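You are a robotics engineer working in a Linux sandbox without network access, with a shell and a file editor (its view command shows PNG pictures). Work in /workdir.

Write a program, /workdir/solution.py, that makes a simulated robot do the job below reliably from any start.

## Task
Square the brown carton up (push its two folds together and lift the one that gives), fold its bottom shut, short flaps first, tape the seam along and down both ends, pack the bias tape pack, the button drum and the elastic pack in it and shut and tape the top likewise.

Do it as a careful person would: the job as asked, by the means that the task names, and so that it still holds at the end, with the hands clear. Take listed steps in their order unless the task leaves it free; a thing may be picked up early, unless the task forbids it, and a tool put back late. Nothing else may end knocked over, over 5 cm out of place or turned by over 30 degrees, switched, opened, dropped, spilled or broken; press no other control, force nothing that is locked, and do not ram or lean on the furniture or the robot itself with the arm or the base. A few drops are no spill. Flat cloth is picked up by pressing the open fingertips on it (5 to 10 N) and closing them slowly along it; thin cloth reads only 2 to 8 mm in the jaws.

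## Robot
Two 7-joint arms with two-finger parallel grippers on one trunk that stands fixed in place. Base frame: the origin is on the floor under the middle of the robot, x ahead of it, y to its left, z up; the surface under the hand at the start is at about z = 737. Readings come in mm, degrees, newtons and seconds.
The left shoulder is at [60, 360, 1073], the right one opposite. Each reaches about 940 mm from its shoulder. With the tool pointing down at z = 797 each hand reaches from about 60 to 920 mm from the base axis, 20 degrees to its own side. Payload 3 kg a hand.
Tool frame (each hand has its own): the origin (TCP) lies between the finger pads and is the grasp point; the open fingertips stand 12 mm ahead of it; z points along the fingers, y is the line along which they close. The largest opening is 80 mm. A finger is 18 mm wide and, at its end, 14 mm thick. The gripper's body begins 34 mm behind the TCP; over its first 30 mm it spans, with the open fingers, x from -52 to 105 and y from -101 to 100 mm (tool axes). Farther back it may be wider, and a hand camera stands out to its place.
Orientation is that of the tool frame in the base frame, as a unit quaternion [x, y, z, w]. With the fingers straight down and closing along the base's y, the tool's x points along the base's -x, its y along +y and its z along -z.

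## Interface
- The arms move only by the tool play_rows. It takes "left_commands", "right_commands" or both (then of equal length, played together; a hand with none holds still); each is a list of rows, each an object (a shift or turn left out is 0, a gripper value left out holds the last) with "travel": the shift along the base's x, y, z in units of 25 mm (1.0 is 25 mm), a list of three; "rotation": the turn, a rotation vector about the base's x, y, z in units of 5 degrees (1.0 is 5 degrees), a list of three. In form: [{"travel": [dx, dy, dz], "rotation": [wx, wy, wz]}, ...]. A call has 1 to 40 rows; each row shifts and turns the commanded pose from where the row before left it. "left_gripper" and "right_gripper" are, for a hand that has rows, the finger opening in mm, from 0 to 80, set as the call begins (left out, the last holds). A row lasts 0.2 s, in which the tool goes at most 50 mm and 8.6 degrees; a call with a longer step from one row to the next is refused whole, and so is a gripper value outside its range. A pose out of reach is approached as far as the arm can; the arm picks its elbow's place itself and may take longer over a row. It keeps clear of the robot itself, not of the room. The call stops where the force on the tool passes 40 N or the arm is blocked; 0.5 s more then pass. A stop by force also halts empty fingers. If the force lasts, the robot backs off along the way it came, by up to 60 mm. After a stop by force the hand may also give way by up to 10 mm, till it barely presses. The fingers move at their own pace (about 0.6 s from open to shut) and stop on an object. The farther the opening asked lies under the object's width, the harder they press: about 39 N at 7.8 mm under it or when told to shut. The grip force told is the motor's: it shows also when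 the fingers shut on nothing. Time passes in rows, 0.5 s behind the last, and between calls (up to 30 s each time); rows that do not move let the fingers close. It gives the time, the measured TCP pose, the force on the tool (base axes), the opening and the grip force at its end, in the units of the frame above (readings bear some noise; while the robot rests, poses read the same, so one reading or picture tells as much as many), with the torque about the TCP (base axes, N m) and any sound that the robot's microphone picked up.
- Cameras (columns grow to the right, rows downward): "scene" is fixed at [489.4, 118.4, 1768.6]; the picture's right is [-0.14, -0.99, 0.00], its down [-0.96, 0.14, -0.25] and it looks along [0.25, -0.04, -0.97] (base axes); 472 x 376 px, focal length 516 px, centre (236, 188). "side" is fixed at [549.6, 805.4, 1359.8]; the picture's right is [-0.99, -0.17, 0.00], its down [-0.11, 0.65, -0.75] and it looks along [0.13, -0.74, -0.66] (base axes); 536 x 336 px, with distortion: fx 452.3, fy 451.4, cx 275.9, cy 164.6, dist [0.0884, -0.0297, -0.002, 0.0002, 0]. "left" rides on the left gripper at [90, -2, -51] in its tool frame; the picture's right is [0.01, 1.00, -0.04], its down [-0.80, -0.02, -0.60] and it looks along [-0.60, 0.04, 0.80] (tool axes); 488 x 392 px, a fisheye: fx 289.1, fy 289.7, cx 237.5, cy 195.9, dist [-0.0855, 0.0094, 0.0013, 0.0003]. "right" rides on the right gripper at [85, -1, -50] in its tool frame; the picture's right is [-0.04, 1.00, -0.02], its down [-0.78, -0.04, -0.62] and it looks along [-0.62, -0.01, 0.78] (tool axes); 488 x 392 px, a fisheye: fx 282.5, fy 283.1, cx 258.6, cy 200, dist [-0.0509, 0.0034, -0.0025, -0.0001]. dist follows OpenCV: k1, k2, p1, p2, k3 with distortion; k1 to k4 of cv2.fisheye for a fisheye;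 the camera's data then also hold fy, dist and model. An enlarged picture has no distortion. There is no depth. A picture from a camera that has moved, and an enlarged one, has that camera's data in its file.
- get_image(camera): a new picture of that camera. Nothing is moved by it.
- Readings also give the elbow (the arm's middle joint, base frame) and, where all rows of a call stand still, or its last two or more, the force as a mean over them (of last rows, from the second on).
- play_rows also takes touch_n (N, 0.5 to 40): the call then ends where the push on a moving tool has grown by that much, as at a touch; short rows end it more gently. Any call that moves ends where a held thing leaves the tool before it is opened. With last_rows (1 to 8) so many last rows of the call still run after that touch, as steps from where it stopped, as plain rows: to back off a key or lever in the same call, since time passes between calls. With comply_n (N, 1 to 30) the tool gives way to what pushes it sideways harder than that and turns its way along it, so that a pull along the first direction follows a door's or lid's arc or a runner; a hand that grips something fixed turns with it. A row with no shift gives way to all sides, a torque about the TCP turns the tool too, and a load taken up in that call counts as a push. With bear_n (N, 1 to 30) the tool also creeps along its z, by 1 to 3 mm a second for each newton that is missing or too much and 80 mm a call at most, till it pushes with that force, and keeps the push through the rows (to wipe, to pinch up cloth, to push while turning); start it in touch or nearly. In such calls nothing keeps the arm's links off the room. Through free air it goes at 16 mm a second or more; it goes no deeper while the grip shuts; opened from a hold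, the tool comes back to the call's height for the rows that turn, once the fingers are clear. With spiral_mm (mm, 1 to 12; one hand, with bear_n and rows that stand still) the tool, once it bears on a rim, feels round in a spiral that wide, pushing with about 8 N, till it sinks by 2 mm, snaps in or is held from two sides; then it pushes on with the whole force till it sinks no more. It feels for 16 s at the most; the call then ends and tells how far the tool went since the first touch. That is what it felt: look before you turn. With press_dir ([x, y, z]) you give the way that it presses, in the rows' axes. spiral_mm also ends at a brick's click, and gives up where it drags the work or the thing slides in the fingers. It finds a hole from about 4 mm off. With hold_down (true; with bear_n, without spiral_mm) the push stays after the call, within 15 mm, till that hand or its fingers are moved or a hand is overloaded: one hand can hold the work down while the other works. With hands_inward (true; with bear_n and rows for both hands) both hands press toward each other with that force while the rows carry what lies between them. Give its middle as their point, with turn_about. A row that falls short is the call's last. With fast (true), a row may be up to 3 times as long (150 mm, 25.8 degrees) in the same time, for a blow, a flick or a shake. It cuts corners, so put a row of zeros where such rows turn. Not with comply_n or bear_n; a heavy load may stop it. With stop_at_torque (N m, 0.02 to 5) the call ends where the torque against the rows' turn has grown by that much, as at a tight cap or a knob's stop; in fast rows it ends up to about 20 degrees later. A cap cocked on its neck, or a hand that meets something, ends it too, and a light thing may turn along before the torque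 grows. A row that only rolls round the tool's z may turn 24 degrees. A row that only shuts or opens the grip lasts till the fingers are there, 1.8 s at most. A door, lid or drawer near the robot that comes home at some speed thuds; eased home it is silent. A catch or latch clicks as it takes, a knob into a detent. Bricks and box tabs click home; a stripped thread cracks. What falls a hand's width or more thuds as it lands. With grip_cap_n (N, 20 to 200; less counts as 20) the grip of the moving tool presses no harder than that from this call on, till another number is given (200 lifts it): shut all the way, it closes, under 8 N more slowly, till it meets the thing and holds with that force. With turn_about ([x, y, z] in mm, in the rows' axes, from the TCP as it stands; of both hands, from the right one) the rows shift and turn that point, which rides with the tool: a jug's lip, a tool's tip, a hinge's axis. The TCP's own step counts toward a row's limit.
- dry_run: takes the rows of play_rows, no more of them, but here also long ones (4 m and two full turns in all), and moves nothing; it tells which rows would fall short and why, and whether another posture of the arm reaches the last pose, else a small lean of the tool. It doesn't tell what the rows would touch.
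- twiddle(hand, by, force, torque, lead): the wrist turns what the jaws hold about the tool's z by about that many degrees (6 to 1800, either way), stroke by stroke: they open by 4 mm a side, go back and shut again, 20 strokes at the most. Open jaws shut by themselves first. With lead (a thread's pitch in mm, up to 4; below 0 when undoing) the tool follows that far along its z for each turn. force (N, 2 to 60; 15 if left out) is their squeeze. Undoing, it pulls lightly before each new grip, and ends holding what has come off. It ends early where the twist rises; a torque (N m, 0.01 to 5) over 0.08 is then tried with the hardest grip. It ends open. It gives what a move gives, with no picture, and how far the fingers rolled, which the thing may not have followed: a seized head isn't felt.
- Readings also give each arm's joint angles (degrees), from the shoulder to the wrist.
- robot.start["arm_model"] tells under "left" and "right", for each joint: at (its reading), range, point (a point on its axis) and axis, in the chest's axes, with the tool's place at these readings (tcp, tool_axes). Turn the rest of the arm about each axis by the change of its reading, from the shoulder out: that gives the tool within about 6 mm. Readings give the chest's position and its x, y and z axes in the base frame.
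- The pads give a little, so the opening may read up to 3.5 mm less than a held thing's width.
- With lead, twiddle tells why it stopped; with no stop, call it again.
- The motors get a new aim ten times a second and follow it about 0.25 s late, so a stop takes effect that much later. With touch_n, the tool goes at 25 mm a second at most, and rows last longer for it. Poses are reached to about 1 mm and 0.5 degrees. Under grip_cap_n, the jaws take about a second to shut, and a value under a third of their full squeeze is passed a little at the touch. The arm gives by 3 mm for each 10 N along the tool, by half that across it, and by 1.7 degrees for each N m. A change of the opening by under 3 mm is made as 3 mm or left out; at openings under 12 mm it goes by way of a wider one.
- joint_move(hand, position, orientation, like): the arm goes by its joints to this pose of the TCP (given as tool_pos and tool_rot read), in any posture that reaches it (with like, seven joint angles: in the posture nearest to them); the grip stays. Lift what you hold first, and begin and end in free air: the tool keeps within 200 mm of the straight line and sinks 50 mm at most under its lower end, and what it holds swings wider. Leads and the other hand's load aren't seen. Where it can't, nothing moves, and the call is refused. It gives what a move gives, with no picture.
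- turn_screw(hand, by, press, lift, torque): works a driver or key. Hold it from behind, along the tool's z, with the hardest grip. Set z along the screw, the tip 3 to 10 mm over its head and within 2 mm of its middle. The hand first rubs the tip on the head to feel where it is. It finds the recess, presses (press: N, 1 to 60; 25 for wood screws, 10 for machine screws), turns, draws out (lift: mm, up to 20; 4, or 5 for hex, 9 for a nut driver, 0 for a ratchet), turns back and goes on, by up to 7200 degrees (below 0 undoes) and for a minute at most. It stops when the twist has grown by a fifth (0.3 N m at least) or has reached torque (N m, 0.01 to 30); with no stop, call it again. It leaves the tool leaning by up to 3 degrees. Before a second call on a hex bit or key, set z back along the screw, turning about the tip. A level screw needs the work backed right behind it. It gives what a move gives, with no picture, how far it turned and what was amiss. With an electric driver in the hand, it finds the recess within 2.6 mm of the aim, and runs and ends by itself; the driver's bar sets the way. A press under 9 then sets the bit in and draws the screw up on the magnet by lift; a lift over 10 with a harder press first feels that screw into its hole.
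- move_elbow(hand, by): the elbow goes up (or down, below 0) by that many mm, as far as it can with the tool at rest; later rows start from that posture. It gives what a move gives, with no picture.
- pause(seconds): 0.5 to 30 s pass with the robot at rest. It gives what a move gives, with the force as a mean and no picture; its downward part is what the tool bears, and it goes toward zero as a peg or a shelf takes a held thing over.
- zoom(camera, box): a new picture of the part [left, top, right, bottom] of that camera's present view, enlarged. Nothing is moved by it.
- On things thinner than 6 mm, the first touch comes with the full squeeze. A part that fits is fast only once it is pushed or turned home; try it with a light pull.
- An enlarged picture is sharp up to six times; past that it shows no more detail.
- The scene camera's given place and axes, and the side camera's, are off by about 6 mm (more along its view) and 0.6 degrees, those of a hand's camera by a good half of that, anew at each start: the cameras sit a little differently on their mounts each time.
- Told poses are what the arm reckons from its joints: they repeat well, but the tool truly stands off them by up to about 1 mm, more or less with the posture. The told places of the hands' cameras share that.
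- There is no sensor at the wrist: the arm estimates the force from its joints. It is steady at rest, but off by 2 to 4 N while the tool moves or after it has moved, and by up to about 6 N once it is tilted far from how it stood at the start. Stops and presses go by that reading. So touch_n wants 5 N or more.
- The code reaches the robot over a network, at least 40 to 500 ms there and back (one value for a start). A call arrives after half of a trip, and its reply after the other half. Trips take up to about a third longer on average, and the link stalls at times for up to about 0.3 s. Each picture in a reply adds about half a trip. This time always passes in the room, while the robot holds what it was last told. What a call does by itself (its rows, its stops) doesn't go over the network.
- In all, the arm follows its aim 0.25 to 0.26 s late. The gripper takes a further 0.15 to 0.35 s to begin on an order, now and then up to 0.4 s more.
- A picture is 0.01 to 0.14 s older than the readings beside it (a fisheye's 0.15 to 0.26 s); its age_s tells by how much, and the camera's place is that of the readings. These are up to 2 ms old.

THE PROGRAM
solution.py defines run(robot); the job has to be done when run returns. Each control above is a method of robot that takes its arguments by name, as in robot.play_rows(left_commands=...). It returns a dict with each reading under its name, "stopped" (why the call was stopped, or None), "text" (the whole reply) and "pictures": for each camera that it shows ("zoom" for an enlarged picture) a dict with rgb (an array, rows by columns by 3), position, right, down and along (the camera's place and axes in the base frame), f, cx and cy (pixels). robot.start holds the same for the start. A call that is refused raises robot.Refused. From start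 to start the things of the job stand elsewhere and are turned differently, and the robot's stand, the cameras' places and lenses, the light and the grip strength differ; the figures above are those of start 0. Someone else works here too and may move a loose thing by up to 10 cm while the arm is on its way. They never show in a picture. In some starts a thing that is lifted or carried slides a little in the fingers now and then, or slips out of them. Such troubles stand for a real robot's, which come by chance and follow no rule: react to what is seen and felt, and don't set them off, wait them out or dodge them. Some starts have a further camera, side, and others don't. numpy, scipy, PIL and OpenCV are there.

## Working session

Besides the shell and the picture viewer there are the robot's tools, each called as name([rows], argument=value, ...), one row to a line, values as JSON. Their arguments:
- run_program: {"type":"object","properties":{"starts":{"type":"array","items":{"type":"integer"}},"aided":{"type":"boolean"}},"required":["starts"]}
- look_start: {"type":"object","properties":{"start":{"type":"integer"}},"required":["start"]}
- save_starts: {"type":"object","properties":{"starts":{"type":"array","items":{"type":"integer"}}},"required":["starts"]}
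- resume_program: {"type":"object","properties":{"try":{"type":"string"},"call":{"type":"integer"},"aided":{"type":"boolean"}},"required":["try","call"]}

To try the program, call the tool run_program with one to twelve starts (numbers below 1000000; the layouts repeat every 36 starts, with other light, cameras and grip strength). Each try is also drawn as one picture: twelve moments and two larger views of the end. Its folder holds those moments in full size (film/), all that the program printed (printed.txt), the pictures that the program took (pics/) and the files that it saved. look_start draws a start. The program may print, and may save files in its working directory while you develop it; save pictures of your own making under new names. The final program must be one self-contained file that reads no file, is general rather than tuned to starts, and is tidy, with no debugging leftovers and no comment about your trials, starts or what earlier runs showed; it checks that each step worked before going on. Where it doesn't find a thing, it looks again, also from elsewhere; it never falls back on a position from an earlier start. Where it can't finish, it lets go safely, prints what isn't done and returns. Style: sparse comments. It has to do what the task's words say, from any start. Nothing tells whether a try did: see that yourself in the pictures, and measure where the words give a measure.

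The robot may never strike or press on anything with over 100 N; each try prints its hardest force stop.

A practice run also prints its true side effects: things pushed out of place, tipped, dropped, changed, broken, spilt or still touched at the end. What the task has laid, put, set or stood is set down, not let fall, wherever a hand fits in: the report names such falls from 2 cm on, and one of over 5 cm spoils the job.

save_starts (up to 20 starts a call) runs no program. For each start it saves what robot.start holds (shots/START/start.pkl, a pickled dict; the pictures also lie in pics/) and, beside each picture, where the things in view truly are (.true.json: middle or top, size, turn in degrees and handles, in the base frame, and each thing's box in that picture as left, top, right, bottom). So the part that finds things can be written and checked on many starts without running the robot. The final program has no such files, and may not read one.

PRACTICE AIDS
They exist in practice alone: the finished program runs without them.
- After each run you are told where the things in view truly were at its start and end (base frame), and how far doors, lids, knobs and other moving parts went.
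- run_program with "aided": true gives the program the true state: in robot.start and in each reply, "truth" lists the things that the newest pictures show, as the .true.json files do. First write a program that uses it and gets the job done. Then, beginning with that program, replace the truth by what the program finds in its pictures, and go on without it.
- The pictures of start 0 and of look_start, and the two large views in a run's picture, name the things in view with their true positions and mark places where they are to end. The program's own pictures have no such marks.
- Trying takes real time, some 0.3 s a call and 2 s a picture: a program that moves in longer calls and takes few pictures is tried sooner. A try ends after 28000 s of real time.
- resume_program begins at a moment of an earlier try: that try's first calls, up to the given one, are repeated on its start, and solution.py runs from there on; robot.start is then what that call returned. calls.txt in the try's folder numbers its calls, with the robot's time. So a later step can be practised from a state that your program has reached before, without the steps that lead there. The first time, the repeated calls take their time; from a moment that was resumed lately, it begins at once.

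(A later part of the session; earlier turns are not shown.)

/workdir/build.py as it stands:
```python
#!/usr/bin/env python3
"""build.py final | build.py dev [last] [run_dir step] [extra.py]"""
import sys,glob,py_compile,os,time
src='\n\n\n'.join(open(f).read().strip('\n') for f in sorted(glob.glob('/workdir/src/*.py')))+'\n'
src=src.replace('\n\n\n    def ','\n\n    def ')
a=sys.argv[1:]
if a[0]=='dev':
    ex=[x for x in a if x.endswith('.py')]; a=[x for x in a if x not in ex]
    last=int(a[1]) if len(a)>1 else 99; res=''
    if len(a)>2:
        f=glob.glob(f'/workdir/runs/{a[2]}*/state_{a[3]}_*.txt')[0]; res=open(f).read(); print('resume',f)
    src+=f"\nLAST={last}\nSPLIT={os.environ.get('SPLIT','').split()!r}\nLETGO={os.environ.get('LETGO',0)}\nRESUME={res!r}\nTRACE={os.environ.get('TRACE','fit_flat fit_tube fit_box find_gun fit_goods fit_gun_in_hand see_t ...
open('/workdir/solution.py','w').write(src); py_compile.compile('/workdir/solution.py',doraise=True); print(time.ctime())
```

```bash
cd /workdir && sed -n 1081,1600p solution.py
```

```text
        self.tow(self.fold_at)
        rig.grip('right', 40)
        self.lift_hands()
        self.see_box(self.box, 0)

    def gun_grasp(self, gun):
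        """The pose on the gun's handle, leaning sideways where a neighbour asks for it."""
        left, right = (self.bench.room(gun.place(patch(-20, 0, v, v + 20))).min() < 6 for v in (85, -105))
        return gun(0, 0, 33), rot(gun.u, 7 * left - 7 * right) @ rot(gun.v, -18) @ down(gun.yaw)

    def clash(self, pose):
        """How far a hand would reach into the carton, the table or what stands on it."""
        points = pose[0] + BODY @ pose[1].T
        height = points[:, 2] - self.table
        return max(*self.in_carton(points), *np.minimum(6 - self.bench.room(points), 80 - height), *(6 - height))

    def clear_pose(self, gun, poses, way=0):
        """The first of these poses that the left hand can take beside the lying gun, and keep along a way."""
        def on_gun(pose):
            points = (pose[0] + BODY @ pose[1].T - gun.part(29 * Z)) @ gun.turn
            roll, roller = (np.linalg.norm((points - part.mean(0))[:, :2], axis=1) for part in (GUN_ROLL, GUN_NOSE))
            head = ((roll < 62) | (roller < 32)) & (abs(points[:, 2]) < 40)
            return (head | (abs(points + 46 * X) < (70, 15, 20)).all(1)).any()

        clear = (p for p in poses if p[0][0] > 345 and not on_gun(p) and not self.clash(p) and not self.clash(shifted(p, way)))
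        return next((p for p in clear if all(self.rig.arms['left'].posture(shifted(p, Z * up))[1] > 7 for up in (0, 100))), None)

    def cramp(self, gun):
        """How little room there is for the gun and a hand on it at this place."""
        points = gun.place(GUN_ROOM)
        overhang = max(110 - self.bench.inset(gun(60, 0, 0)), 0)
        return self.bench.crowding(points, 10) + 10 * norm(self.in_carton(points))**2 + 50 * overhang**2

    def look_for_gun(self):
        rig, fits = self.rig, []
        self.lift_hands(380, ['left'])
        for x, y, yaw in ((450, 250, 0), (630, 280, 0), (380, 190, -30), (520, 430, -30)):
            rig.swing('left', (vec(x, self.tape_at.origin[1] + y, self.table + 380), down(yaw) @ rot(Y, 18)))
            for camera in ('left', 'scene'):
                fits.append(find_fallen_gun(rig.look(camera), self.table))
                if fits[-1][1] > 1:
                    return fits[-1][0]
        gun, quality = max(fits, key=lambda f: f[1])
        if quality < 0.65:
            raise Failed('the tape gun is not in sight')
        return gun

    def fetch_gun(self):
        rig = self.rig
        self.bench.measure(self.bench.free)
        for _ in range(7):
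            gun, self.gun = self.gun or self.look_for_gun(), None
            pose = self.gun_grasp(gun)
            if self.gun_home and (gun.rest != 'plate' or self.intrusion(pose) or rig.arms['left'].posture(pose)[1] < 0):
                self.free_gun(gun)
                continue
            self.hover(pose, 56)
            self.gun = find_gun(rig.look('left'), self.table)
            if self.gun and norm(gun.origin - self.gun.origin) < 20 and self.grip_gun():
                return
        raise Failed('the tape gun could not be picked up')

    def hover(self, pose, opening):
        self.veer('left', self.raised(pose, self.rig.aims['left'][0][2] - self.table), opening=opening)
        self.rig.move('left', shifted(pose, Z * 130))

    def reach_handle(self, pose):
        self.rig.move('left', shifted(pose, Z * 45), step=25, still=1)
        return not self.rig.move('left', pose, step=5, touch_n=12) or self.rig.pose('left')[0][2] < pose[0][2] + 5

    def grip_gun(self):
        rig, pose = self.rig, self.gun_grasp(self.gun)
        if self.reach_handle(pose):
            rig.grip('left', 30)
            rig.nudge('left', self.gun.u * 18, step=4)
            if 17 < rig.grip('left', 0, grip_cap_n=200) < 27:
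                self.gun_home, self.hold = self.gun_home or self.gun, (vec(12, 0, 33), rot(Y, -17) @ down(0))
            else:
                rig.grip('left', 56)
        rig.move('left', shifted(pose, Z * 100), step=20)
        return self.hold is not None

    def free_gun(self, gun):
        """Hoist a gun that lies badly, or drag it into the open where its handle cannot be taken."""
        pose = self.clear_pose(gun, ((gun.part(vec(-78, 0, 29)) + 3 * Z, rot(gun.u, cant) @ rot(gun.v, lean) @ down(gun.yaw + side))
                                     for cant in (0, 10, -10) for lean in (-20, 0, 20) for side in (0, 180)))
        if not (pose and self.hoist_gun(gun, pose)):
            self.drag_gun(gun)

    def drag_gun(self, gun):
        """Slide the gun into the open with the fingertips on its roll, or astride of it where it would only roll."""
        def cost(way):
            far = norm(gun.origin + way - self.tape_at(70, 280, 0)) + 500 * (gun.rest == 'roll') * max(-way @ gun.u - 15, 0)
            return 2 * far + sum(k * self.cramp(Frame(*(gun.origin + k * way)[:2], *gun.state[2:])) for k in (0.3, 0.9))

        rig, roll = self.rig, gun.part(GUN_ROLL)
        for way in sorted(np.vstack([disc(0, 0, radius, [0]) for radius in (60, 100, 140)]), key=cost)[:30]:
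            astride = gun.rest == 'roll' and unit(way) @ gun.u > 0.4
            top = vec(*roll.mean(0)[:2], roll[:, 2].max()) - (28 * Z if astride else 14 * unit(way))
            yaws = (gun.yaw, gun.yaw + 180) if astride else sorted(range(-195, 100, 15), key=abs)
            turns = (rot(gun.v, back) @ down(yaw) @ rot(Y, lean) for lean in (0, -20, -35, -50) for back in (0, -20) for yaw in yaws)
            pose = self.clear_pose(gun, (touching(top, Z, turn) for turn in turns), way)
            if pose:
                break
        else:
            raise Failed('the tape gun is out of reach')
        self.lift_hands(380, ['left'])
        rig.swing('left', rig.reachable('left', self.raised(pose, 380)))
        self.hover(pose, 80 * astride)
        if not astride:
            rig.move('left', shifted(pose, Z * 25), step=20, still=2)
            self.feel('left', 45)
            rig.nudge('left', -Z * 7, step=3)
            rig.nudge('left', way, step=8)
        elif self.reach_handle(pose):
            rig.grip('left', 0, grip_cap_n=20)
            rig.nudge('left', way, step=8)
            rig.grip('left', 80)
        rig.nudge('left', Z * 90)

    def hoist_gun(self, gun, pose):
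        """Lift the gun by the end of its handle, so that it hangs, and lay it down the right way up; tells whether it came."""
        rig = self.rig
        self.hover(pose, 62)
        caught = self.reach_handle(pose) and rig.grip('left', 0, grip_cap_n=20) > 15
        if caught:
            self.hold = vec(-78, 0, 29), gun.turn.T @ pose[1]
            rig.move('left', shifted(pose, gun.u * 30 + Z * 120), rig.reachable('left', shifted(pose, gun.u * 110 + Z * 290)), step=20)
        self.give_up_gun()
        return caught

    def lay_gun(self, across):
        """Lower the hanging gun onto its head and draw it out flat; across is the jaws' line in the gun's axes."""
        rig, box = self.rig, self.box
        side, tilt = 180 * (across[1] + across[2] < 0), 45 * (abs(across[2]) > 0.7)

        def arc(spot, angle):
            turn = rot(spot.u, tilt * (angle == 0)) @ rot(spot.v, -0.35 * angle) @ down(spot.yaw + side)
            return spot(185 - 275 * cos(angle), 0, 33 + tilt / 2 * cos(angle) + 270 * sin(angle)), turn

        spots = [Frame(*s, self.table) for s in block(range(540, 661, 30), box.origin[1] + np.arange(200, 441, 20), (-15, 0, 15, 30))]
        spot = min(spots, key=lambda s: self.cramp(s) + 50 * self.clash(arc(s, 0))**2 + norm((s.origin - self.tape_at(90, 255, 0))[:2]))
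        rig.raise_elbow('left')
        pos, turn = self.raised(rig.aims['left'], 380)
        turn = aim(turn[:, 2], np.cross(turn[:, 1] * (1, 1, 0), turn[:, 2]))
        aside = pos + box.v * max(220 - box.local(pos)[1], 0), aim(-Z, np.cross(Z, turn[:, 1]))
        rig.move('left', *(rig.reachable('left', pose) for pose in ((pos, turn), aside)), step=18, turn=6)
        self.veer('left', self.raised(arc(spot, 85), 380), step=25, turn=6)
        rig.move('left', *(arc(spot, angle) for angle in (85, 60, 40, 20, 1, 0)), step=12, turn=5, grip_cap_n=20)
        rig.grip('left', 50)
        rig.nudge('left', -45 * rig.aims['left'][1][:, 2], step=15)

    def check_hold(self):
        """The end of the handle has to lie under the hand's camera."""
        maps = self.rig.look('left').maps
        if np.maximum(maps['red'], maps['dark'] > 0.99)[:30].mean() < 0.2:
            raise Slipped('the tape gun has slid in the fingers')

    def over_gun_home(self, height):
        return shifted(self.gun_grasp(self.gun_home), self.gun_home.u * 12 + Z * height)

    def return_gun(self):
        rig = self.rig
        rig.move('left', self.over_gun_home(100), self.over_gun_home(25), step=25, turn=6, still=1)
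        rig.move('left', self.over_gun_home(-4), step=3, touch_n=9)
        if rig.width('left') < 15:
            raise Slipped('the hand is empty')
        rig.grip('left', 56)
        self.gun, self.hold = self.gun_home, None
        self.lift_hands(hands=['left'])

    def give_up_gun(self):
        """Lay the gun down in the open if it is still in the fingers, and go clear."""
        self.gun = None
        if self.hold and self.rig.grip('left', 0) > 15:
            self.lay_gun(self.hold[1][:, 1])
        self.hold = None
        self.rig.grip('left', 62)
        self.lift_hands(380, ['left'])

    def roller(self, u, w, steep, v=0):
        """The left hand's pose that puts the gun's roller at this place, with the gun pointing down so steeply."""
        ahead = -self.box.u * cos(steep) - Z * sin(steep)
        gun = np.column_stack([ahead, np.cross(self.box.v, ahead), self.box.v])
        return self.box(u, v, w) + gun @ (self.hold[0] - GUN_ROLLER), gun @ self.hold[1]

    def roll(self, *places, stretch=None, **options):
        """Lead the roller through these places; tells whether tape has been heard to unwind on this stretch."""
        self.rig.heard = ''
        self.rig.move('left', *(self.roller(*p) for p in places), **options)
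        if not 15 < self.rig.width('left') < 33:
            raise Slipped('the tape gun has left its place in the fingers')
        if stretch and 'rip' in self.rig.heard:
            self.laid.add(stretch)
        return stretch in self.laid

    def beside_seam(self, height):
        return touching(self.box(30, -56, 6 + height), Z, aim(self.box.v * sin(35) - Z * cos(35), -self.box.v))

    def hold_carton(self):
        self.rig.move('right', self.beside_seam(14))
        self.rig.move('right', self.beside_seam(-6), step=3)

    def pried(self):
        return np.clip(self.rig.width('left') - GUN_WIDTH, 0, 6)

    def tape_wall(self, side, heights, depths, steep, step):
        """Roll along an end wall bit by bit; press deeper where the tape is not heard to take, unless that pries the jaws open."""
        for w in heights:
            for i, depth in enumerate(depths):
                run_up = [(side * 140, w, steep)] * 2 if i and side < 0 else []
                place = side * depth, w + 7 * self.pried() * (side > 0), steep
                taken = self.roll(*run_up, place, stretch=(side, w), step=step, still=2)
                if taken or side > 0 and w != heights[-1] and self.pried() > 3.2:
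                    depths = depths[i:]
                    break
        needed = 1 if side in self.rolled else 2
        self.rolled.add(side)
        if sum((side, w) in self.laid for w in heights) < needed:
            raise Failed('the tape does not take on an end of the carton')

    def tape_near_end(self):
        self.roll((-160, 45, 88), (-150, -14, 92), (-142, -39, 92), step=20)
        self.tape_wall(-1, (-39, -22, -3), (113, 106, 99), 92, 43)
        self.roll((-124, 4, 92), (-122, 28, 92), step=6)

    def feel_seam(self):
        """Set the roller down just past the near edge, farther on if it misses that; gives the height at which it bears."""
        rig = self.rig
        for _ in range(3):
            self.roll((-106, 32, 94), step=20, still=2)
            free = rig.force('left')[2]
            for w in range(16, 3, -3):
                self.roll((-106, w, 94), step=4, still=2)
                if rig.force('left')[2] > free + 7:
                    return w + rig.pose('left')[0][2] - rig.aims['left'][0][2]
            self.roll((-110, 32, 94), step=10)
            self.box = self.box.ahead(8)
        raise Failed('the roller does not find the seam')

    def tape_seam(self):
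        rig, roll = self.rig, self.roll
        self.hold = self.hold[0] - X * (self.feel_seam() - 16.5), self.hold[1]
        if not roll((-50, 12, 94), stretch='start', step=6) or rig.width('left') > 28:
            roll((-120, 32, 94), step=10)
            raise Failed('the tape does not take on the seam')
        rig.nudge('right', Z * 25, step=15)
        self.hold_carton()
        stretches = {'first half': (5, 12, 94), 'second half': (55, 12, 93), 'end': (105, 12, 90)}
        if not all([roll(place, stretch=name, step=8, turn=5) for name, place in stretches.items()]):
            raise Failed('the tape does not run along the seam')

    def tape_far_end(self):
        """Push the carton nearer with the roller, so that the gun has room to lie low, and roll down the far end."""
        rig, roll = self.rig, self.roll
        rig.raise_elbow('left')
        roll((110, 17, 80), (112, 19, 54), (133, 19, 51), (138, -4, 51), (138, -20, 51), step=8, turn=5)
        rig.move('right', self.beside_seam(18), step=10)
        way = min(self.box.origin[0] - 385, self.bench.inset(self.box.origin) - 65) / self.box.u[0]
        for _ in range(3):
            self.box = self.box.ahead(-max(way, 0) / 3)
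            rig.both((self.roller(125, -20, 37), self.beside_seam(18)), step=6, turn=5)
        self.hold_carton()
        roll((138, -10, 37), (138, -2, 24), step=10, turn=5, still=1)
        low = np.clip(24 - (rig.arms['left'].high[6] - rig.now['left_joint angles'][6]), 12, 24)
        roll((136, 0, low), turn=5)
        self.tape_wall(1, (-2, -20, -39), range(119, 103, -3), low, 7)

    def tear_off(self):
        rig = self.rig
        rig.nudge('left', -Z * 4, step=5)
        rig.nudge('left', self.box.u * 20, step=5)
        self.roll((175, -50, 45), (240, -44, 85), step=12, turn=6)
        self.roll((250, -44, 90, 225), step=25)

    def release_carton(self):
        rig = self.rig
        rig.nudge('right', Z * 30, step=15)
        rig.raise_elbow('right')
        rig.move('right', (self.box.at(self.table)(70, -200, 300), rig.aims['right'][1]))

    def check_carton(self):
        """See where the carton stands; the right hand stays on it until tape holds the seam."""
        rig = self.rig
        if 'end' in self.laid:
            self.release_carton()
            self.see_box(self.box, self.box.yaw)
        else:
            rig.swing('left', rig.reachable('left', (self.box.at(self.table)(0, 215, 240), down(self.box.yaw - 90))))
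            self.box = fit_box([rig.look('left')], self.box, self.table, 48, self.skew)[0] or self.box

    def run_gun(self, stages):
        """Fetch the gun, straighten it against the carton's side, work off the stages and lay it down again."""
        rig, roll = self.rig, self.roll
        self.check_carton()
        self.fetch_gun()
        if norm(self.gun.origin - self.gun_home.origin) > 60:
            self.lift_hands(self.box.origin[2] - self.table + 60, ['left'])
            rig.raise_elbow('left')
            self.veer('left', self.raised(self.over_gun_home(0), rig.aims['left'][0][2] - self.table), step=25, turn=6)
        if stages and 'end' in self.laid:
            self.shove(self.tape_at)
            self.hold_carton()
        if stages:
            roll((110, -44, 90, 225), step=25, turn=6)
            self.check_hold()
            roll((40, -44, 90, 150), (40, -44, 90, 109), step=12)
            roll((40, -44, 90, 125), (-40, 45, 90, 125), step=20)
            while stages:
                self.check_hold()
                stages[0]()
                del stages[0]
            self.tear_off()
            self.check_hold()
        self.return_gun()

    def tape(self):
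        rig, stages = self.rig, [self.tape_near_end, self.tape_seam, self.tape_far_end]
        self.laid, self.rolled = set(), set()
        rig.move('left', self.raised(shifted(rig.aims['left'], self.box.v * 120), 280))
        self.insist('Taping', lambda: self.run_gun(stages), self.give_up_gun)
        self.release_carton()

    def see_goods(self, name, views, near, within, least=0.25):
        """Look for one of the goods on the table near a place; notes it and gives its fit if that is good enough."""
        region = (np.linalg.norm((PLAN - near)[..., :2], axis=2) < within) & (self.bench.inset(PLAN) > 25) & (self.in_carton(PLAN) < 14)
        spot = spot_goods(views[-1], name, self.table, region)
        quality, *found = (0,) if spot is None else fit_goods(views, name, spot, name in self.tumbled)
        if quality <= least:
            return 0
        self.goods[name] = found
        return quality

    def over_carton(self):
        return self.box.at(self.table)(0, 10, 330), down(0) @ rot(Y, 22)

    def look_inside(self):
        self.veer('right', self.over_carton())
        return inside_colours(self.rig.look('right'), self.box.at(self.table))

    def lies_inside(self, name):
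        """Whether a patch of its colour shows that the empty carton did not have."""
        return ndimage.uniform_filter(self.look_inside()[name] - ndimage.maximum_filter(self.empty[name], 3), 8).max() > 0.14

    def find_goods(self, name):
        """Find one of the goods and those still to be packed after it; gives the picture that shows it."""
        rig = self.rig
        for pose in ((vec(475, -240, self.table + 340), down(25)), self.over_carton(),
                     (vec(560, -180, self.table + 330), down(60)), (vec(400, -60, self.table + 380), down(-30) @ rot(Y, 15))):
            rig.swing('right', pose)
            view = rig.look('right')
            if (name in self.goods and self.see_goods(name, [view], self.goods[name][0].origin, 140, 0.33)
                    or self.see_goods(name, [view], rig.arms['right'].shoulder, 890)):
                for other in list(GOODS)[list(GOODS).index(name) + 1:]:
                    self.see_goods(other, [view], self.goods[name][0].origin, 230)
                return view
            self.tumbled.add(name)
        raise Failed(f'the {name} is not in sight')

    def goods_grasp(self, name):
        """The best pose that the right arm can take on one of the goods, its opening, the width that it holds and its lean."""
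        foot, shape = self.goods[name]
        length, width, height = np.ptp(shape, axis=0)
        others = np.vstack([f.place(patch(*np.sort(s, 0)[[0, -1], :2].T.ravel()) if len(s) == 8 else s)
                            for n, (f, s) in self.goods.items() if n != name] + [-1000 * X])
        away, ahead = unit((foot.origin - self.tape_at.origin) * Y), min(length - width, 25) * 0.72 * (length > 55)
        holds = [(yaw, 0, width, 0) for yaw in range(0, 360, 15)]  # turn, shift ahead, width, cost
        if length > width + 5:
            holds = [(yaw + twist, ahead * (twist == 0), width, 2 * abs(twist)) for yaw in (0, 180) for twist in (0, -12, 12, -24, 24)]
            holds += [(yaw, min(width / 2 - 12, 10), length, 50 + 6 * max(length - 70, 0)) for yaw in (-90, 90)]
        choices = []
        for (yaw, shift, span, cost), lean, cant in itertools.product(holds, (PACK_LEAN, 20, 33), (0, -8, 8, -16, 16)):
            at = Frame(*foot.origin[:2], foot.yaw + yaw, foot.origin[2])
            point, turn = at(shift, 0, height + 1 - lean / 8), rot(at.u, cant) @ aim(at.u * sin(lean) - Z * cos(lean), at.u)
            opening, near = min(span + 20 + cost / 4, 80), abs((others - point) @ at.axes)
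            tight = np.clip(np.minimum(22 - near[:, 0], opening / 2 + 20 - near[:, 1]), 0, 15).max() + self.intrusion((point, turn))
            low = abs(at.v @ away) * max(8 - cant * np.sign(at.v @ away), 0)
            if foot.origin[2] < self.table + 5:
                low = 3 * self.clash((point, turn))
            low += sum(60 * ramp(norm(rotvec(turn @ other.T)), 20, 0) for other in self.blocked)
            cost += 9 * tight + 3 * low + abs(cant) + 8 * (lean - PACK_LEAN) - 6 * at.u[0]
            choices.append((cost, (point, turn), opening, span, lean))
        for _, pose, *rest in sorted(choices, key=lambda c: c[0]):
            postures = (self.rig.arms['right'].posture(shifted(pose, Z * up)) for up in (0, 60))
            if all(margin > 9 and abs(joints[6] + 45) < 122 for joints, margin in postures):
                return pose, *rest
        raise Failed(f'the {name} is out of reach')

    def pick(self, name, far_view):
        """Grip one of the goods and lift it; gives the hand's lean and where the hand is on it."""
        rig = self.rig
        for _ in range(4):
            before = self.goods[name][0].origin
            pose, opening, *_ = self.goods_grasp(name)
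            self.veer('right', self.raised(pose, 240), opening=opening)
            best = 0
            for aside, up in ((0, 105), (90, 170), (-90, 170)):
                if best < 0.5:
                    self.veer('right', shifted(pose, pose[1][:, 1] * aside + Z * up))
                    views = [far_view] * (name in self.tumbled) + [rig.look('right')]
                    best = self.see_goods(name, views, before, 200, max(best, 0.3)) or best
            if not best:
                raise Failed(f'the {name} is no longer there')
            fine, opening, span, lean = self.goods_grasp(name)
            if norm(self.goods[name][0].origin - before) < 20:
                break
        self.veer('right', shifted(fine, Z * 90), opening=opening)
        rig.move('right', shifted(fine, Z * 32), step=20, still=1)
        if rig.move('right', fine, step=4, touch_n=9) and rig.pose('right')[0][2] > fine[0][2] + 4:
            self.blocked.append(fine[1])
            raise Failed(f'the hand met something above the {name}')
        (foot, shape), at = self.goods[name], rig.pose('right')[0]
        if abs(rig.grip('right', 0, grip_cap_n=20) + 1.5 - span) > 8:
            rig.grip('right', opening)
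            raise Failed(f'the fingers missed the {name}')
        self.taken_at = rig.pose('right')
        self.lift_hands(200 + np.ptp(shape[:, 2]), ['right'])
        return lean, norm((at - foot.origin)[:2]), at[2] - foot.origin[2]

    def check_load(self):
        if self.rig.width('right') < 15:
            raise Slipped('the hand is empty')

    def set_down(self, pose, above, early=17):
        """Lower what the right hand holds from this far above a pose until it stands, at most so early, and let go."""
        rig = self.rig
        self.veer('right', self.raised(pose, rig.aims['right'][0][2] - self.table), step=35)
        rig.move('right', shifted(pose, Z * above), step=25, still=1)
        for push in (8, 10):
            self.check_load()
            if rig.pose('right')[0][2] > pose[0][2] + 14:
                rig.move('right', shifted(pose, -Z * 3), step=5, touch_n=push)
        if rig.pose('right')[0][2] > pose[0][2] + early:
            raise Failed('the hand met something on its way down')
        rig.grip('right', rig.width('right') + 14)
        self.taken_at = None
        self.lift_hands(230, ['right'])

    def put_back(self):
        """Set what the right hand carries back where it was; tells whether it was still in the fingers."""
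        self.lift_hands(250, ['right'])
        try:
            self.check_load()
            self.set_down(self.taken_at, 40)
            return True
        except Slipped:
            self.taken_at = None
            return False

    def pack(self, name):
        self.blocked, self.empty = [], self.empty or self.look_inside()
        for _ in range(8):
            try:
                packed, lost = self.stow(name), False
            except Failed as trouble:
                print(f'Packing the {name} stopped:', trouble)
                packed, lost = False, self.taken_at and not self.put_back()
                if lost or 'missed' in str(trouble):
                    self.tumbled.add(name)
                self.lift_hands(250, ['right'])
            self.see_box(self.box, 0)
            if packed or lost and self.lies_inside(name):
                del self.goods[name]
                return
        raise Failed(f'the {name} could not be packed')

    def stow(self, name):
        """Put one of the goods into the carton, or first nearer if it is far; tells whether it is in."""
        box = self.box.at(self.table)
        lean, ahead, height = self.pick(name, self.find_goods(name))
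        if lean > PACK_LEAN:
            foot, (pos, turn) = self.goods[name][0], self.taken_at
            spot = self.bench.spot(np.vstack([disc(0, 0, radius, [0]) for radius in (40, 100)]), Frame(520, -220, 0, self.table),
                                   block(range(380, 641, 20), np.arange(-420, box.origin[1] - 240, 20), [0]), 70)
            self.set_down((pos + spot.origin - foot.origin, turn), 40)
            return False
        v, floor = PLACES[name]
        self.set_down((box(0, max(v + ahead, -6), floor + height), aim(box.v * sin(lean) - Z * cos(lean), box.v)),
                      185 - floor, 95 - floor - height)
        return True

    def lower_carton(self):
        rig = self.rig
        if self.pressure() > 10 and rig.aims['left'][1][:, 2] @ rig.aims['right'][1][:, 2] < -0.8:
            rig.both([shifted(rig.aims[h], -Z * 130) for h in HANDS], step=5, touch_n=8)

    def back_off(self):
        rig = self.rig
        rig.both([rig.aims[h] for h in HANDS], opening=[max(rig.width(h), 40) for h in HANDS], still=5)
        rig.both([(pos - 40 * turn[:, 2], turn) for pos, turn in map(rig.aims.get, HANDS)], step=8)

    def let_go(self):
        """Set down what the hands hold and take them clear."""
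        unload = self.give_up_gun if self.hold else self.put_back if self.taken_at else self.lower_carton
        for chore in (unload, self.back_off, lambda: self.lift_hands(340)):
            try:
                chore()
            except (Failed, self.rig.robot.Refused) as trouble:
                print('While letting go:', trouble)


def run(robot):
    job = Job(robot)
    steps = job.steps()
    for i, (_, step) in enumerate(steps):
        try:
            step()
        except Exception as trouble:
            print(f'Stopped: {trouble}. Not done: ' + '; '.join(name for name, _ in steps[i:]))
            job.let_go()
            return
    print('The carton is packed and taped.')
```

```bash
cd /workdir && ./build.py final && cp solution.py final_v2.py && rm -rf src_v4 && cp -r src src_v4 && grep -n "open(\|truth\|pickle" solution.py | head
```

```text
Tue Jan  5 02:18:46 2027
```

run_program(starts=[200,201,202,203,204,205,206,207,208,209,210,211])

```text
start 200: the program ran to its end; ended at 846 s after 364 calls; force stops 0; side effects: none; picture: runs/105_start200/film.png
truly, at the start (base frame, mm): brown carton middle [656.0, 358.0, 745.0], turned -91.0 degrees; bias tape pack middle [688.0, -94.0, 770.0], turned -179.0 degrees; brown carton inside top [612.0, 359.0, 821.0], turned -91.0 degrees; button drum middle [653.0, -29.0, 769.0], turned -83.0 degrees; elastic pack middle [749.0, -38.0, 769.0], turned -46.0 degrees; brown carton left bottom flap middle [572.0, 394.0, 751.0], turned to 0.0 degrees (shut 90.0, open 0.0); brown carton front bottom flap middle [568.0, 359.0, 745.0], turned to 0.1 degrees (shut 90.0, open 0.0); brown carton left wall middle [657.0, 393.0, 751.0], turned to 2.0 degrees (shut 90.0, open 0.0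); order board middle [706.0, -61.0, 749.0], turned -90.0 degrees; brown carton back bottom flap middle [565.0, 210.0, 754.0], turned to 0.0 degrees (shut 90.0, open 0.0); small yellow t-shirt middle [755.0, -318.0, 794.0], its own corners (two of the hem, then the upper outer ends) [[775.0, -395.0, 764.0], [753.0, -325.0, 764.0], [842.0, -250.0, 764.0], [691.0, -387.0, 764.0]], the middle of its top edge [761.0, -231.0, 768.0], 20% lying open; brown carton left top flap middle [742.0, 391.0, 751.0], turned to 0.0 degrees (shut 90.0, open 0.0); red tape gun middle [680.0, 615.0, 772.0], turned 12.0 degrees; brown carton front top flap middle [745.0, 356.0, 745.0], turned to 0.0 degrees (shut 90.0, open 0.0); brown carton back wall middle [654.0, 208.0, 754.0], turned to 178.0 degrees (shut 90.0, open 0.0); brown carton right bottom flap middle [568.0, 174.0, 747.0], turned to -0.0 degrees (shut 90.0, open 0.0)
truly, at the end (base frame, mm): brown carton middle [405.0, 21.0, 796.0], turned -166.0 degrees; bias tape pack middle [386.0, 71.0, 761.0], turned -76.0 degrees; button drum middle [374.0, 135.0, 761.0], turned 111.0 degrees; elastic pack middle [387.0, 74.0, 790.0], turned 104.0 degrees; brown carton front top flap middle [396.0, 58.0, 846.0], turned to 90.2 degrees (shut 90.0, open 0.0); red tape gun middle [679.0, 614.0, 772.0], turned 12.0 degrees; brown carton left top flap middle [455.0, 111.0, 842.0], turned to 89.9 degrees (shut 90.0, open 0.0); brown carton back top flap middle [371.0, 132.0, 846.0], turned to 90.2 degrees (shut 90.0, open 0.0); brown carton left wall middle [492.0, 122.0, 795.0], turned to 87.4 degrees (shut 90.0, open 0.0); brown carton right top flap middle [311.0, 79.0, 842.0], turned to 89.9 degrees (shut 90.0, open 0.0); blue shorts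 middle [646.0, 823.0, 795.0], its own corners (two of the hem, then the upper outer ends) [[687.0, 871.0, 764.0], [577.0, 854.0, 764.0], [561.0, 877.0, 788.0], [692.0, 914.0, 767.0]], the middle of its top edge [561.0, 834.0, 808.0], 20% lying open; brown carton front bottom flap middle [396.0, 58.0, 745.0], turned to 90.0 degrees (shut 90.0, open 0.0); brown carton left bottom flap middle [455.0, 111.0, 748.0], turned to 89.7 degrees (shut 90.0, open 0.0); order board middle [708.0, -61.0, 749.0], turned -91.0 degrees; wicker basket middle [637.0, 822.0, 780.0], turned -2.0 degrees; brown carton right wall middle [275.0, 68.0, 795.0], turned to 87.4 degrees (shut 90.0, open 0.0)
truly, parts that move: brown carton left bottom flap turns from 90 (shut) to 0 (open) degrees: 0 at the start, 0 to 100.3 on the way, 89.7 at the end; brown carton front bottom flap turns from 90 (shut) to 0 (open) degrees: 0.1 at the start, -0.5 to 90.3 on the way, 90 at the end; brown carton left wall turns from 90 (shut) to 0 (open) degrees: 2 at the start, 2 to 91.6 on the way, 87.4 at the end; brown carton back bottom flap turns from 90 (shut) to 0 (open) degrees: 0 at the start, -0.4 to 90.3 on the way, 90 at the end; brown carton left top flap turns from 90 (shut) to 0 (open) degrees: 0 at the start, 0 to 90.1 on the way, 89.9 at the end; brown carton front top flap turns from 90 (shut) to 0 (open) degrees: 0 at the start, -2.7 to 90.3 on the way, 90.2 at the end; brown carton back wall turns from 90 (shut) to 0 (open) degrees: 178 at the start, 88.5 to 178 on the way, 92.6 at the end; brown carton right bottom flap turns from 90 (shut) to 0 (open) degrees: -0 at the start, -0.1 to 90.3 on the way, 89.7 at the end
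The carton is packed and taped.

start 201: the program ran to its end; ended at 836 s after 385 calls; force stops 2, the hardest at 41 N; side effects: none; picture: runs/105_start201/film.png
truly, at the start (base frame, mm): brown carton middle [665.0, 258.0, 748.0], turned -84.0 degrees; bias tape pack middle [618.0, -69.0, 772.0], turned 1.0 degrees; brown carton inside top [620.0, 254.0, 825.0], turned -84.0 degrees; button drum middle [685.0, -146.0, 774.0], turned 84.0 degrees; elastic pack middle [604.0, -149.0, 771.0], turned -109.0 degrees; brown carton left bottom flap middle [577.0, 285.0, 755.0], turned to 0.0 degrees (shut 90.0, open 0.0); brown carton front bottom flap middle [576.0, 250.0, 748.0], turned to 0.0 degrees (shut 90.0, open 0.0); order board middle [642.0, -113.0, 752.0], turned 103.0 degrees; brown carton back bottom flap middle [591.0, 101.0, 757.0], turned to 0.0 degrees (shut 90.0, open 0.0); brown carton left wall middle [661.0, 293.0, 755.0], turned to 2.0 degrees (shut 90.0, open 0.0); brown carton back wall middle [679.0, 109.0, 757.0], turned to 178.0 degrees (shut 90.0, open 0.0)
truly, at the end (base frame, mm): brown carton middle [447.0, -6.0, 799.0], turned -166.0 degrees; bias tape pack middle [431.0, 44.0, 765.0], turned 105.0 degrees; brown carton inside top [428.0, 68.0, 754.0], turned -166.0 degrees; button drum middle [413.0, 110.0, 767.0], turned -79.0 degrees; elastic pack middle [431.0, 46.0, 793.0], turned 106.0 degrees; brown carton front top flap middle [438.0, 31.0, 849.0], turned to 90.2 degrees (shut 90.0, open 0.0); red tape gun middle [849.0, 526.0, 776.0], turned 2.0 degrees; brown carton left top flap middle [497.0, 84.0, 846.0], turned to 89.9 degrees (shut 90.0, open 0.0); order board middle [642.0,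 -113.0, 752.0], turned 103.0 degrees; brown carton back top flap middle [413.0, 104.0, 850.0], turned to 90.2 degrees (shut 90.0, open 0.0); brown carton left wall middle [534.0, 95.0, 799.0], turned to 87.4 degrees (shut 90.0, open 0.0); brown carton right top flap middle [353.0, 51.0, 846.0], turned to 89.9 degrees (shut 90.0, open 0.0); brown carton front bottom flap middle [438.0, 31.0, 748.0], turned to 90.0 degrees (shut 90.0, open 0.0); brown carton left bottom flap middle [497.0, 84.0, 752.0], turned to 89.7 degrees (shut 90.0, open 0.0); brown carton right wall middle [317.0, 40.0, 799.0], turned to 87.4 degrees (shut 90.0, open 0.0); brown carton back wall middle [403.0, 141.0, 799.0], turned to 92.6 degrees (shut 90.0, open 0.0)
truly, parts that move: brown carton left bottom flap turns from 90 (shut) to 0 (open) degrees: 0 at the start, 0 to 99.8 on the way, 89.7 at the end; brown carton front bottom flap turns from 90 (shut) to 0 (open) degrees: 0 at the start, 0 to 90.3 on the way, 90 at the end; brown carton back bottom flap turns from 90 (shut) to 0 (open) degrees: 0 at the start, 0 to 90.3 on the way, 90 at the end; brown carton left wall turns from 90 (shut) to 0 (open) degrees: 2 at the start, 2 to 91.5 on the way, 87.4 at the end; brown carton back wall turns from 90 (shut) to 0 (open) degrees: 178 at the start, 88.5 to 178 on the way, 92.6 at the end; brown carton left top flap turns from 90 (shut) to 0 (open) degrees: 0 at the start, 0 to 90.7 on the way, 89.9 at the end; brown carton front top flap turns from 90 (shut) to 0 (open) degrees: 0 at the start, -3.2 to 90.3 on the way, 90.2 at the end; brown carton back top flap turns from 90 (shut) to 0 (open) degrees: 0 at the start, -89 to 90.3 on the way, 90.2 at the end
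Squaring stopped: stopped in row 10 (right hand): the force on the tool passed its limit at 41 N (the readings are from after the stop); the commanded pose is now the measured one
The carton is packed and taped.

start 202: the program ran to its end; ended at 792 s after 363 calls; force stops 0; side effects: none; picture: runs/105_start202/film.png
truly, at the start (base frame, mm): brown carton middle [673.0, 234.0, 744.0], turned -86.0 degrees; bias tape pack middle [736.0, -145.0, 768.0], turned -178.0 degrees; brown carton inside top [628.0, 232.0, 821.0], turned -86.0 degrees; button drum middle [793.0, -215.0, 770.0], turned -98.0 degrees; elastic pack middle [664.0, -243.0, 767.0], turned -56.0 degrees; order board middle [735.0, -190.0, 748.0], turned 89.0 degrees; small yellow t-shirt middle [728.0, -452.0, 793.0], its own corners (two of the hem, then the upper outer ends) [[729.0, -531.0, 763.0], [724.0, -459.0, 762.0], [829.0, -408.0, 762.0], [648.0, -503.0, 762.0]], the middle of its top edge [755.0, -369.0, 766.0], 20% lying open; brown carton left bottom flap middle [586.0, 264.0, 751.0], turned to 0.0 degrees (shut 90.0, open 0.0); brown carton front bottom flap middle [584.0, 229.0, 744.0], turned to 0.0 degrees (shut 90.0, open 0.0); dark willow basket middle [737.0, -456.0, 777.0], turned -3.0 degrees; brown carton left wall middle [670.0, 270.0, 751.0], turned to 2.0 degrees (shut 90.0, open 0.0); brown carton back bottom flap middle [593.0, 79.0, 753.0], turned to 0.0 degrees (shut 90.0, open 0.0); brown carton right bottom flap middle [600.0, 44.0, 747.0], turned to -0.0 degrees (shut 90.0, open 0.0)
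truly, at the end (base frame, mm): brown carton middle [411.0, -18.0, 795.0], turned -167.0 degrees; bias tape pack middle [393.0, 36.0, 760.0], turned -74.0 degrees; brown carton inside top [393.0, 57.0, 750.0], turned -167.0 degrees; button drum middle [380.0, 96.0, 761.0], turned 97.0 degrees; elastic pack middle [393.0, 38.0, 787.0], turned 105.0 degrees; brown carton front top flap middle [402.0, 19.0, 845.0], turned to 90.2 degrees (shut 90.0, open 0.0); red tape gun middle [654.0, 485.0, 771.0], turned 8.0 degrees; brown carton left top flap middle [462.0, 72.0, 842.0], turned to 89.9 degrees (shut 90.0, open 0.0); brown carton back top flap middle [378.0, 93.0, 845.0], turned to 90.2 degrees (shut 90.0, open 0.0); brown carton left wall middle [499.0, 82.0, 795.0], turned to 87.5 degrees (shut 90.0, open 0.0); brown carton right top flap middle [318.0, 40.0, 842.0], turned to 89.9 degrees (shut 90.0, open 0.0); brown carton front bottom flap middle [402.0, 19.0, 744.0], turned to 90.0 degrees (shut 90.0, open 0.0); brown carton left bottom flap middle [462.0, 72.0, 748.0], turned to 89.7 degrees (shut 90.0, open 0.0); brown carton right wall middle [281.0, 30.0, 795.0], turned to 87.5 degrees (shut 90.0, open 0.0); order board middle [735.0, -190.0, 748.0], turned 89.0 degrees; brown carton back wall middle [369.0, 130.0, 795.0], turned to 92.5 degrees (shut 90.0, open 0.0)
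truly, parts that move: brown carton left bottom flap turns from 90 (shut) to 0 (open) degrees: 0 at the start, 0 to 99.7 on the way, 89.7 at the end; brown carton front bottom flap turns from 90 (shut) to 0 (open) degrees: 0 at the start, 0 to 90.3 on the way, 90 at the end; brown carton left wall turns from 90 (shut) to 0 (open) degrees: 2 at the start, 2 to 89.8 on the way, 87.5 at the end; brown carton back bottom flap turns from 90 (shut) to 0 (open) degrees: 0 at the start, 0 to 90.3 on the way, 90 at the end; brown carton right bottom flap turns from 90 (shut) to 0 (open) degrees: -0 at the start, -0 to 90.6 on the way, 89.7 at the end; brown carton back wall turns from 90 (shut) to 0 (open) degrees: 178 at the start, 90.2 to 178 on the way, 92.5 at the end; brown carton left top flap turns from 90 (shut) to 0 (open) degrees: 0 at the start, 0 to 90.1 on the way, 89.9 at the end; brown carton back top flap turns from 90 (shut) to 0 (open) degrees: 0 at the start, -91.5 to 90.3 on the way, 90.2 at the end
The carton is packed and taped.

start 203: the program ran to its end; ended at 770 s after 365 calls; force stops 0; side effects: none; picture: runs/105_start203/film.png
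truly, at the start (base frame, mm): bias tape pack middle [768.0, -256.0, 766.0], turned 111.0 degrees; brown carton inside top [644.0, 137.0, 819.0], turned -91.0 degrees; button drum middle [709.0, -180.0, 768.0], turned -100.0 degrees; elastic pack middle [826.0, -202.0, 765.0], turned 62.0 degrees; brown carton left bottom flap middle [604.0, 173.0, 749.0], turned to 0.0 degrees (shut 90.0, open 0.0); brown carton left wall middle [689.0, 172.0, 749.0], turned to 2.0 degrees (shut 90.0, open 0.0); brown carton front bottom flap middle [600.0, 138.0, 742.0], turned to 0.0 degrees (shut 90.0, open 0.0); brown carton left top flap middle [774.0, 171.0, 749.0], turned to 0.0 degrees (shut 90.0, open 0.0); brown carton front top flap middle [778.0, 136.0, 742.0], turned to 0.0 degrees (shut 90.0, open 0.0); red tape gun middle [769.0, 409.0, 770.0], turned -6.0 degrees; brown carton back bottom flap middle [598.0, -12.0, 751.0], turned to 0.0 degrees (shut 90.0, open 0.0); brown carton back wall middle [687.0, -13.0, 751.0], turned to 178.0 degrees (shut 90.0, open 0.0); brown carton right bottom flap middle [602.0, -47.0, 745.0], turned to -0.0 degrees (shut 90.0, open 0.0); brown carton back top flap middle [776.0, -14.0, 751.0], turned to 0.0 degrees (shut 90.0, open 0.0); brown carton right wall middle [687.0, -48.0, 745.0], turned to 2.0 degrees (shut 90.0, open 0.0); order board middle [755.0, -229.0, 746.0], turned -100.0 degrees
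truly, at the end (base frame, mm): brown carton middle [458.0, -3.0, 793.0], turned -166.0 degrees; bias tape pack middle [437.0, 49.0, 759.0], turned -75.0 degrees; button drum middle [424.0, 114.0, 760.0], turned 95.0 degrees; elastic pack middle [442.0, 53.0, 786.0], turned -75.0 degrees; brown carton front top flap middle [449.0, 34.0, 844.0], turned to 90.1 degrees (shut 90.0, open 0.0); red tape gun middle [763.0, 408.0, 770.0], turned -7.0 degrees; brown carton left top flap middle [509.0, 86.0, 840.0], turned to 89.8 degrees (shut 90.0, open 0.0); brown carton back top flap middle [424.0, 107.0, 844.0], turned to 90.1 degrees (shut 90.0, open 0.0); brown carton left wall middle [545.0, 97.0, 793.0], turned to 87.5 degrees (shut 90.0, open 0.0); brown carton right top flap middle [365.0, 54.0, 840.0], turned to 89.8 degrees (shut 90.0, open 0.0); blue shorts middle [752.0, 621.0, 793.0], its own corners (two of the hem, then the upper outer ends) [[796.0, 667.0, 763.0], [684.0, 655.0, 763.0], [669.0, 679.0, 787.0], [802.0, 710.0, 766.0]], the middle of its top edge [667.0, 636.0, 807.0], 20% lying open; brown carton front bottom flap middle [449.0, 34.0, 742.0], turned to 90.0 degrees (shut 90.0, open 0.0); brown carton left bottom flap middle [509.0, 86.0, 746.0], turned to 89.7 degrees (shut 90.0, open 0.0); wicker basket middle [743.0, 620.0, 780.0], turned -4.0 degrees; brown carton right wall middle [328.0, 44.0, 793.0], turned to 87.5 degrees (shut 90.0, open 0.0); order board middle [755.0, -229.0, 746.0], turned -100.0 degrees
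truly, parts that move: brown carton left bottom flap turns from 90 (shut) to 0 (open) degrees: 0 at the start, 0 to 99.8 on the way, 89.7 at the end; brown carton left wall turns from 90 (shut) to 0 (open) degrees: 2 at the start, 2 to 91.4 on the way, 87.5 at the end; brown carton front bottom flap turns from 90 (shut) to 0 (open) degrees: 0 at the start, -0.1 to 90.3 on the way, 90 at the end; brown carton left top flap turns from 90 (shut) to 0 (open) degrees: 0 at the start, 0 to 91 on the way, 89.8 at the end; brown carton front top flap turns from 90 (shut) to 0 (open) degrees: 0 at the start, -2.9 to 90.2 on the way, 90.1 at the end; brown carton back bottom flap turns from 90 (shut) to 0 (open) degrees: 0 at the start, -0.1 to 90.3 on the way, 90 at the end; brown carton back wall turns from 90 (shut) to 0 (open) degrees: 178 at the start, 88.6 to 178 on the way, 92.5 at the end; brown carton right bottom flap turns from 90 (shut) to 0 (open) degrees: -0 at the start, -0 to 90.2 on the way, 89.7 at the end
The carton is packed and taped.

start 204: the program ran to its end; ended at 747 s after 369 calls; force stops 0; side effects: none; picture: runs/105_start204/film.png
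truly, at the start (base frame, mm): brown carton middle [637.0, 329.0, 745.0], turned -118.0 degrees; bias tape pack middle [740.0, -67.0, 770.0], turned 33.0 degrees; brown carton inside top [597.0, 350.0, 821.0], turned -118.0 degrees; button drum middle [750.0, -167.0, 770.0], turned 115.0 degrees; elastic pack middle [668.0, -129.0, 769.0], turned 130.0 degrees; brown carton left bottom flap middle [578.0, 400.0, 751.0], turned to 0.0 degrees (shut 90.0, open 0.0); brown carton front bottom flap middle [558.0, 371.0, 745.0], turned to 0.0 degrees (shut 90.0, open 0.0); brown carton left wall middle [653.0, 360.0, 751.0], turned to 2.0 degrees (shut 90.0, open 0.0); red tape gun middle [664.0, 551.0, 772.0], turned 26.0 degrees; brown carton back bottom flap middle [488.0, 239.0, 754.0], turned to 0.0 degrees (shut 90.0, open 0.0); order board middle [727.0, -110.0, 748.0], turned 74.0 degrees; brown carton left top flap middle [728.0, 320.0, 751.0], turned to 0.0 degrees (shut 90.0, open 0.0); brown carton back wall middle [566.0, 197.0, 754.0], turned to 178.0 degrees (shut 90.0, open 0.0); brown carton right bottom flap middle [475.0, 206.0, 747.0], turned to -0.0 degrees (shut 90.0, open 0.0); brown carton front top flap middle [715.0, 287.0, 745.0], turned to 0.0 degrees (shut 90.0, open 0.0); brown carton right top flap middle [625.0, 126.0, 747.0], turned to -0.0 degrees (shut 90.0, open 0.0)
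truly, at the end (base frame, mm): brown carton middle [403.0, -17.0, 795.0], turned -167.0 degrees; bias tape pack middle [392.0, 37.0, 763.0], turned -78.0 degrees; button drum middle [375.0, 100.0, 763.0], turned -53.0 degrees; elastic pack middle [386.0, 35.0, 794.0], turned -77.0 degrees; brown carton front top flap middle [394.0, 20.0, 846.0], turned to 90.2 degrees (shut 90.0, open 0.0); red tape gun middle [661.0, 553.0, 772.0], turned 26.0 degrees; brown carton left top flap middle [455.0, 72.0, 842.0], turned to 89.9 degrees (shut 90.0, open 0.0); brown carton back top flap middle [371.0, 94.0, 846.0], turned to 90.2 degrees (shut 90.0, open 0.0); brown carton left wall middle [492.0, 82.0, 795.0], turned to 87.5 degrees (shut 90.0, open 0.0); brown carton right top flap middle [311.0, 42.0, 842.0], turned to 89.9 degrees (shut 90.0, open 0.0); brown carton front bottom flap middle [394.0, 20.0, 745.0], turned to 90.0 degrees (shut 90.0, open 0.0); blue shorts middle [670.0, 769.0, 796.0], its own corners (two of the hem, then the upper outer ends) [[714.0, 815.0, 766.0], [603.0, 803.0, 766.0], [587.0, 827.0, 790.0], [719.0, 858.0, 769.0]], the middle of its top edge [586.0, 784.0, 810.0], 20% lying open; brown carton left bottom flap middle [455.0, 72.0, 748.0], turned to 89.7 degrees (shut 90.0, open 0.0); order board middle [727.0, -110.0, 748.0], turned 74.0 degrees; wicker basket middle [661.0, 768.0, 783.0], turned -4.0 degrees; brown carton back wall middle [363.0, 131.0, 795.0], turned to 92.5 degrees (shut 90.0, open 0.0)
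truly, parts that move: brown carton left bottom flap turns from 90 (shut) to 0 (open) degrees: 0 at the start, 0 to 99.8 on the way, 89.7 at the end; brown carton front bottom flap turns from 90 (shut) to 0 (open) degrees: 0 at the start, -0.4 to 90.3 on the way, 90 at the end; brown carton left wall turns from 90 (shut) to 0 (open) degrees: 2 at the start, 2 to 90.9 on the way, 87.5 at the end; brown carton back bottom flap turns from 90 (shut) to 0 (open) degrees: 0 at the start, 0 to 90.3 on the way, 90 at the end; brown carton left top flap turns from 90 (shut) to 0 (open) degrees: 0 at the start, 0 to 90.5 on the way, 89.9 at the end; brown carton back wall turns from 90 (shut) to 0 (open) degrees: 178 at the start, 89.1 to 178 on the way, 92.5 at the end; brown carton right bottom flap turns from 90 (shut) to 0 (open) degrees: -0 at the start, -0 to 90.8 on the way, 89.7 at the end; brown carton front top flap turns from 90 (shut) to 0 (open) degrees: 0 at the start, -2.9 to 90.3 on the way, 90.2 at the end
The carton is packed and taped.

start 205: the program ran to its end; ended at 797 s after 376 calls; force stops 0; side effects: none; picture: runs/105_start205/film.png
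truly, at the start (base frame, mm): bias tape pack middle [564.0, -368.0, 759.0], turned -125.0 degrees; brown carton inside top [608.0, 36.0, 810.0], turned -176.0 degrees; button drum middle [524.0, -283.0, 760.0], turned -93.0 degrees; elastic pack middle [632.0, -306.0, 758.0], turned 22.0 degrees; order board middle [563.0, -326.0, 738.0], turned -105.0 degrees; small yellow t-shirt middle [555.0, -570.0, 784.0], its own corners (two of the hem, then the upper outer ends) [[542.0, -649.0, 753.0], [550.0, -576.0, 753.0], [662.0, -544.0, 753.0], [468.0, -607.0, 753.0]], the middle of its top edge [596.0, -493.0, 757.0], 21% lying open; brown carton left bottom flap middle [640.0, 79.0, 740.0], turned to 0.0 degrees (shut 90.0, open 0.0); brown carton front bottom flap middle [605.0, 80.0, 734.0], turned to 0.0 degrees (shut 90.0, open 0.0); red tape gun middle [655.0, 319.0, 761.0], turned 0.0 degrees; dark willow basket middle [563.0, -575.0, 769.0], turned -13.0 degrees; brown carton left wall middle [646.0, -6.0, 740.0], turned to 2.0 degrees (shut 90.0, open 0.0); brown carton back bottom flap middle [455.0, 71.0, 743.0], turned to 0.0 degrees (shut 90.0, open 0.0); brown carton right bottom flap middle [420.0, 65.0, 736.0], turned to -0.0 degrees (shut 90.0, open 0.0); brown carton back top flap middle [467.0, -107.0, 743.0], turned to 0.0 degrees (shut 90.0, open 0.0); brown carton back wall middle [461.0, -18.0, 743.0], turned to 178.0 degrees (shut 90.0, open 0.0); brown carton front top flap middle [616.0, -97.0, 734.0], turned to 0.0 degrees (shut 90.0, open 0.0)
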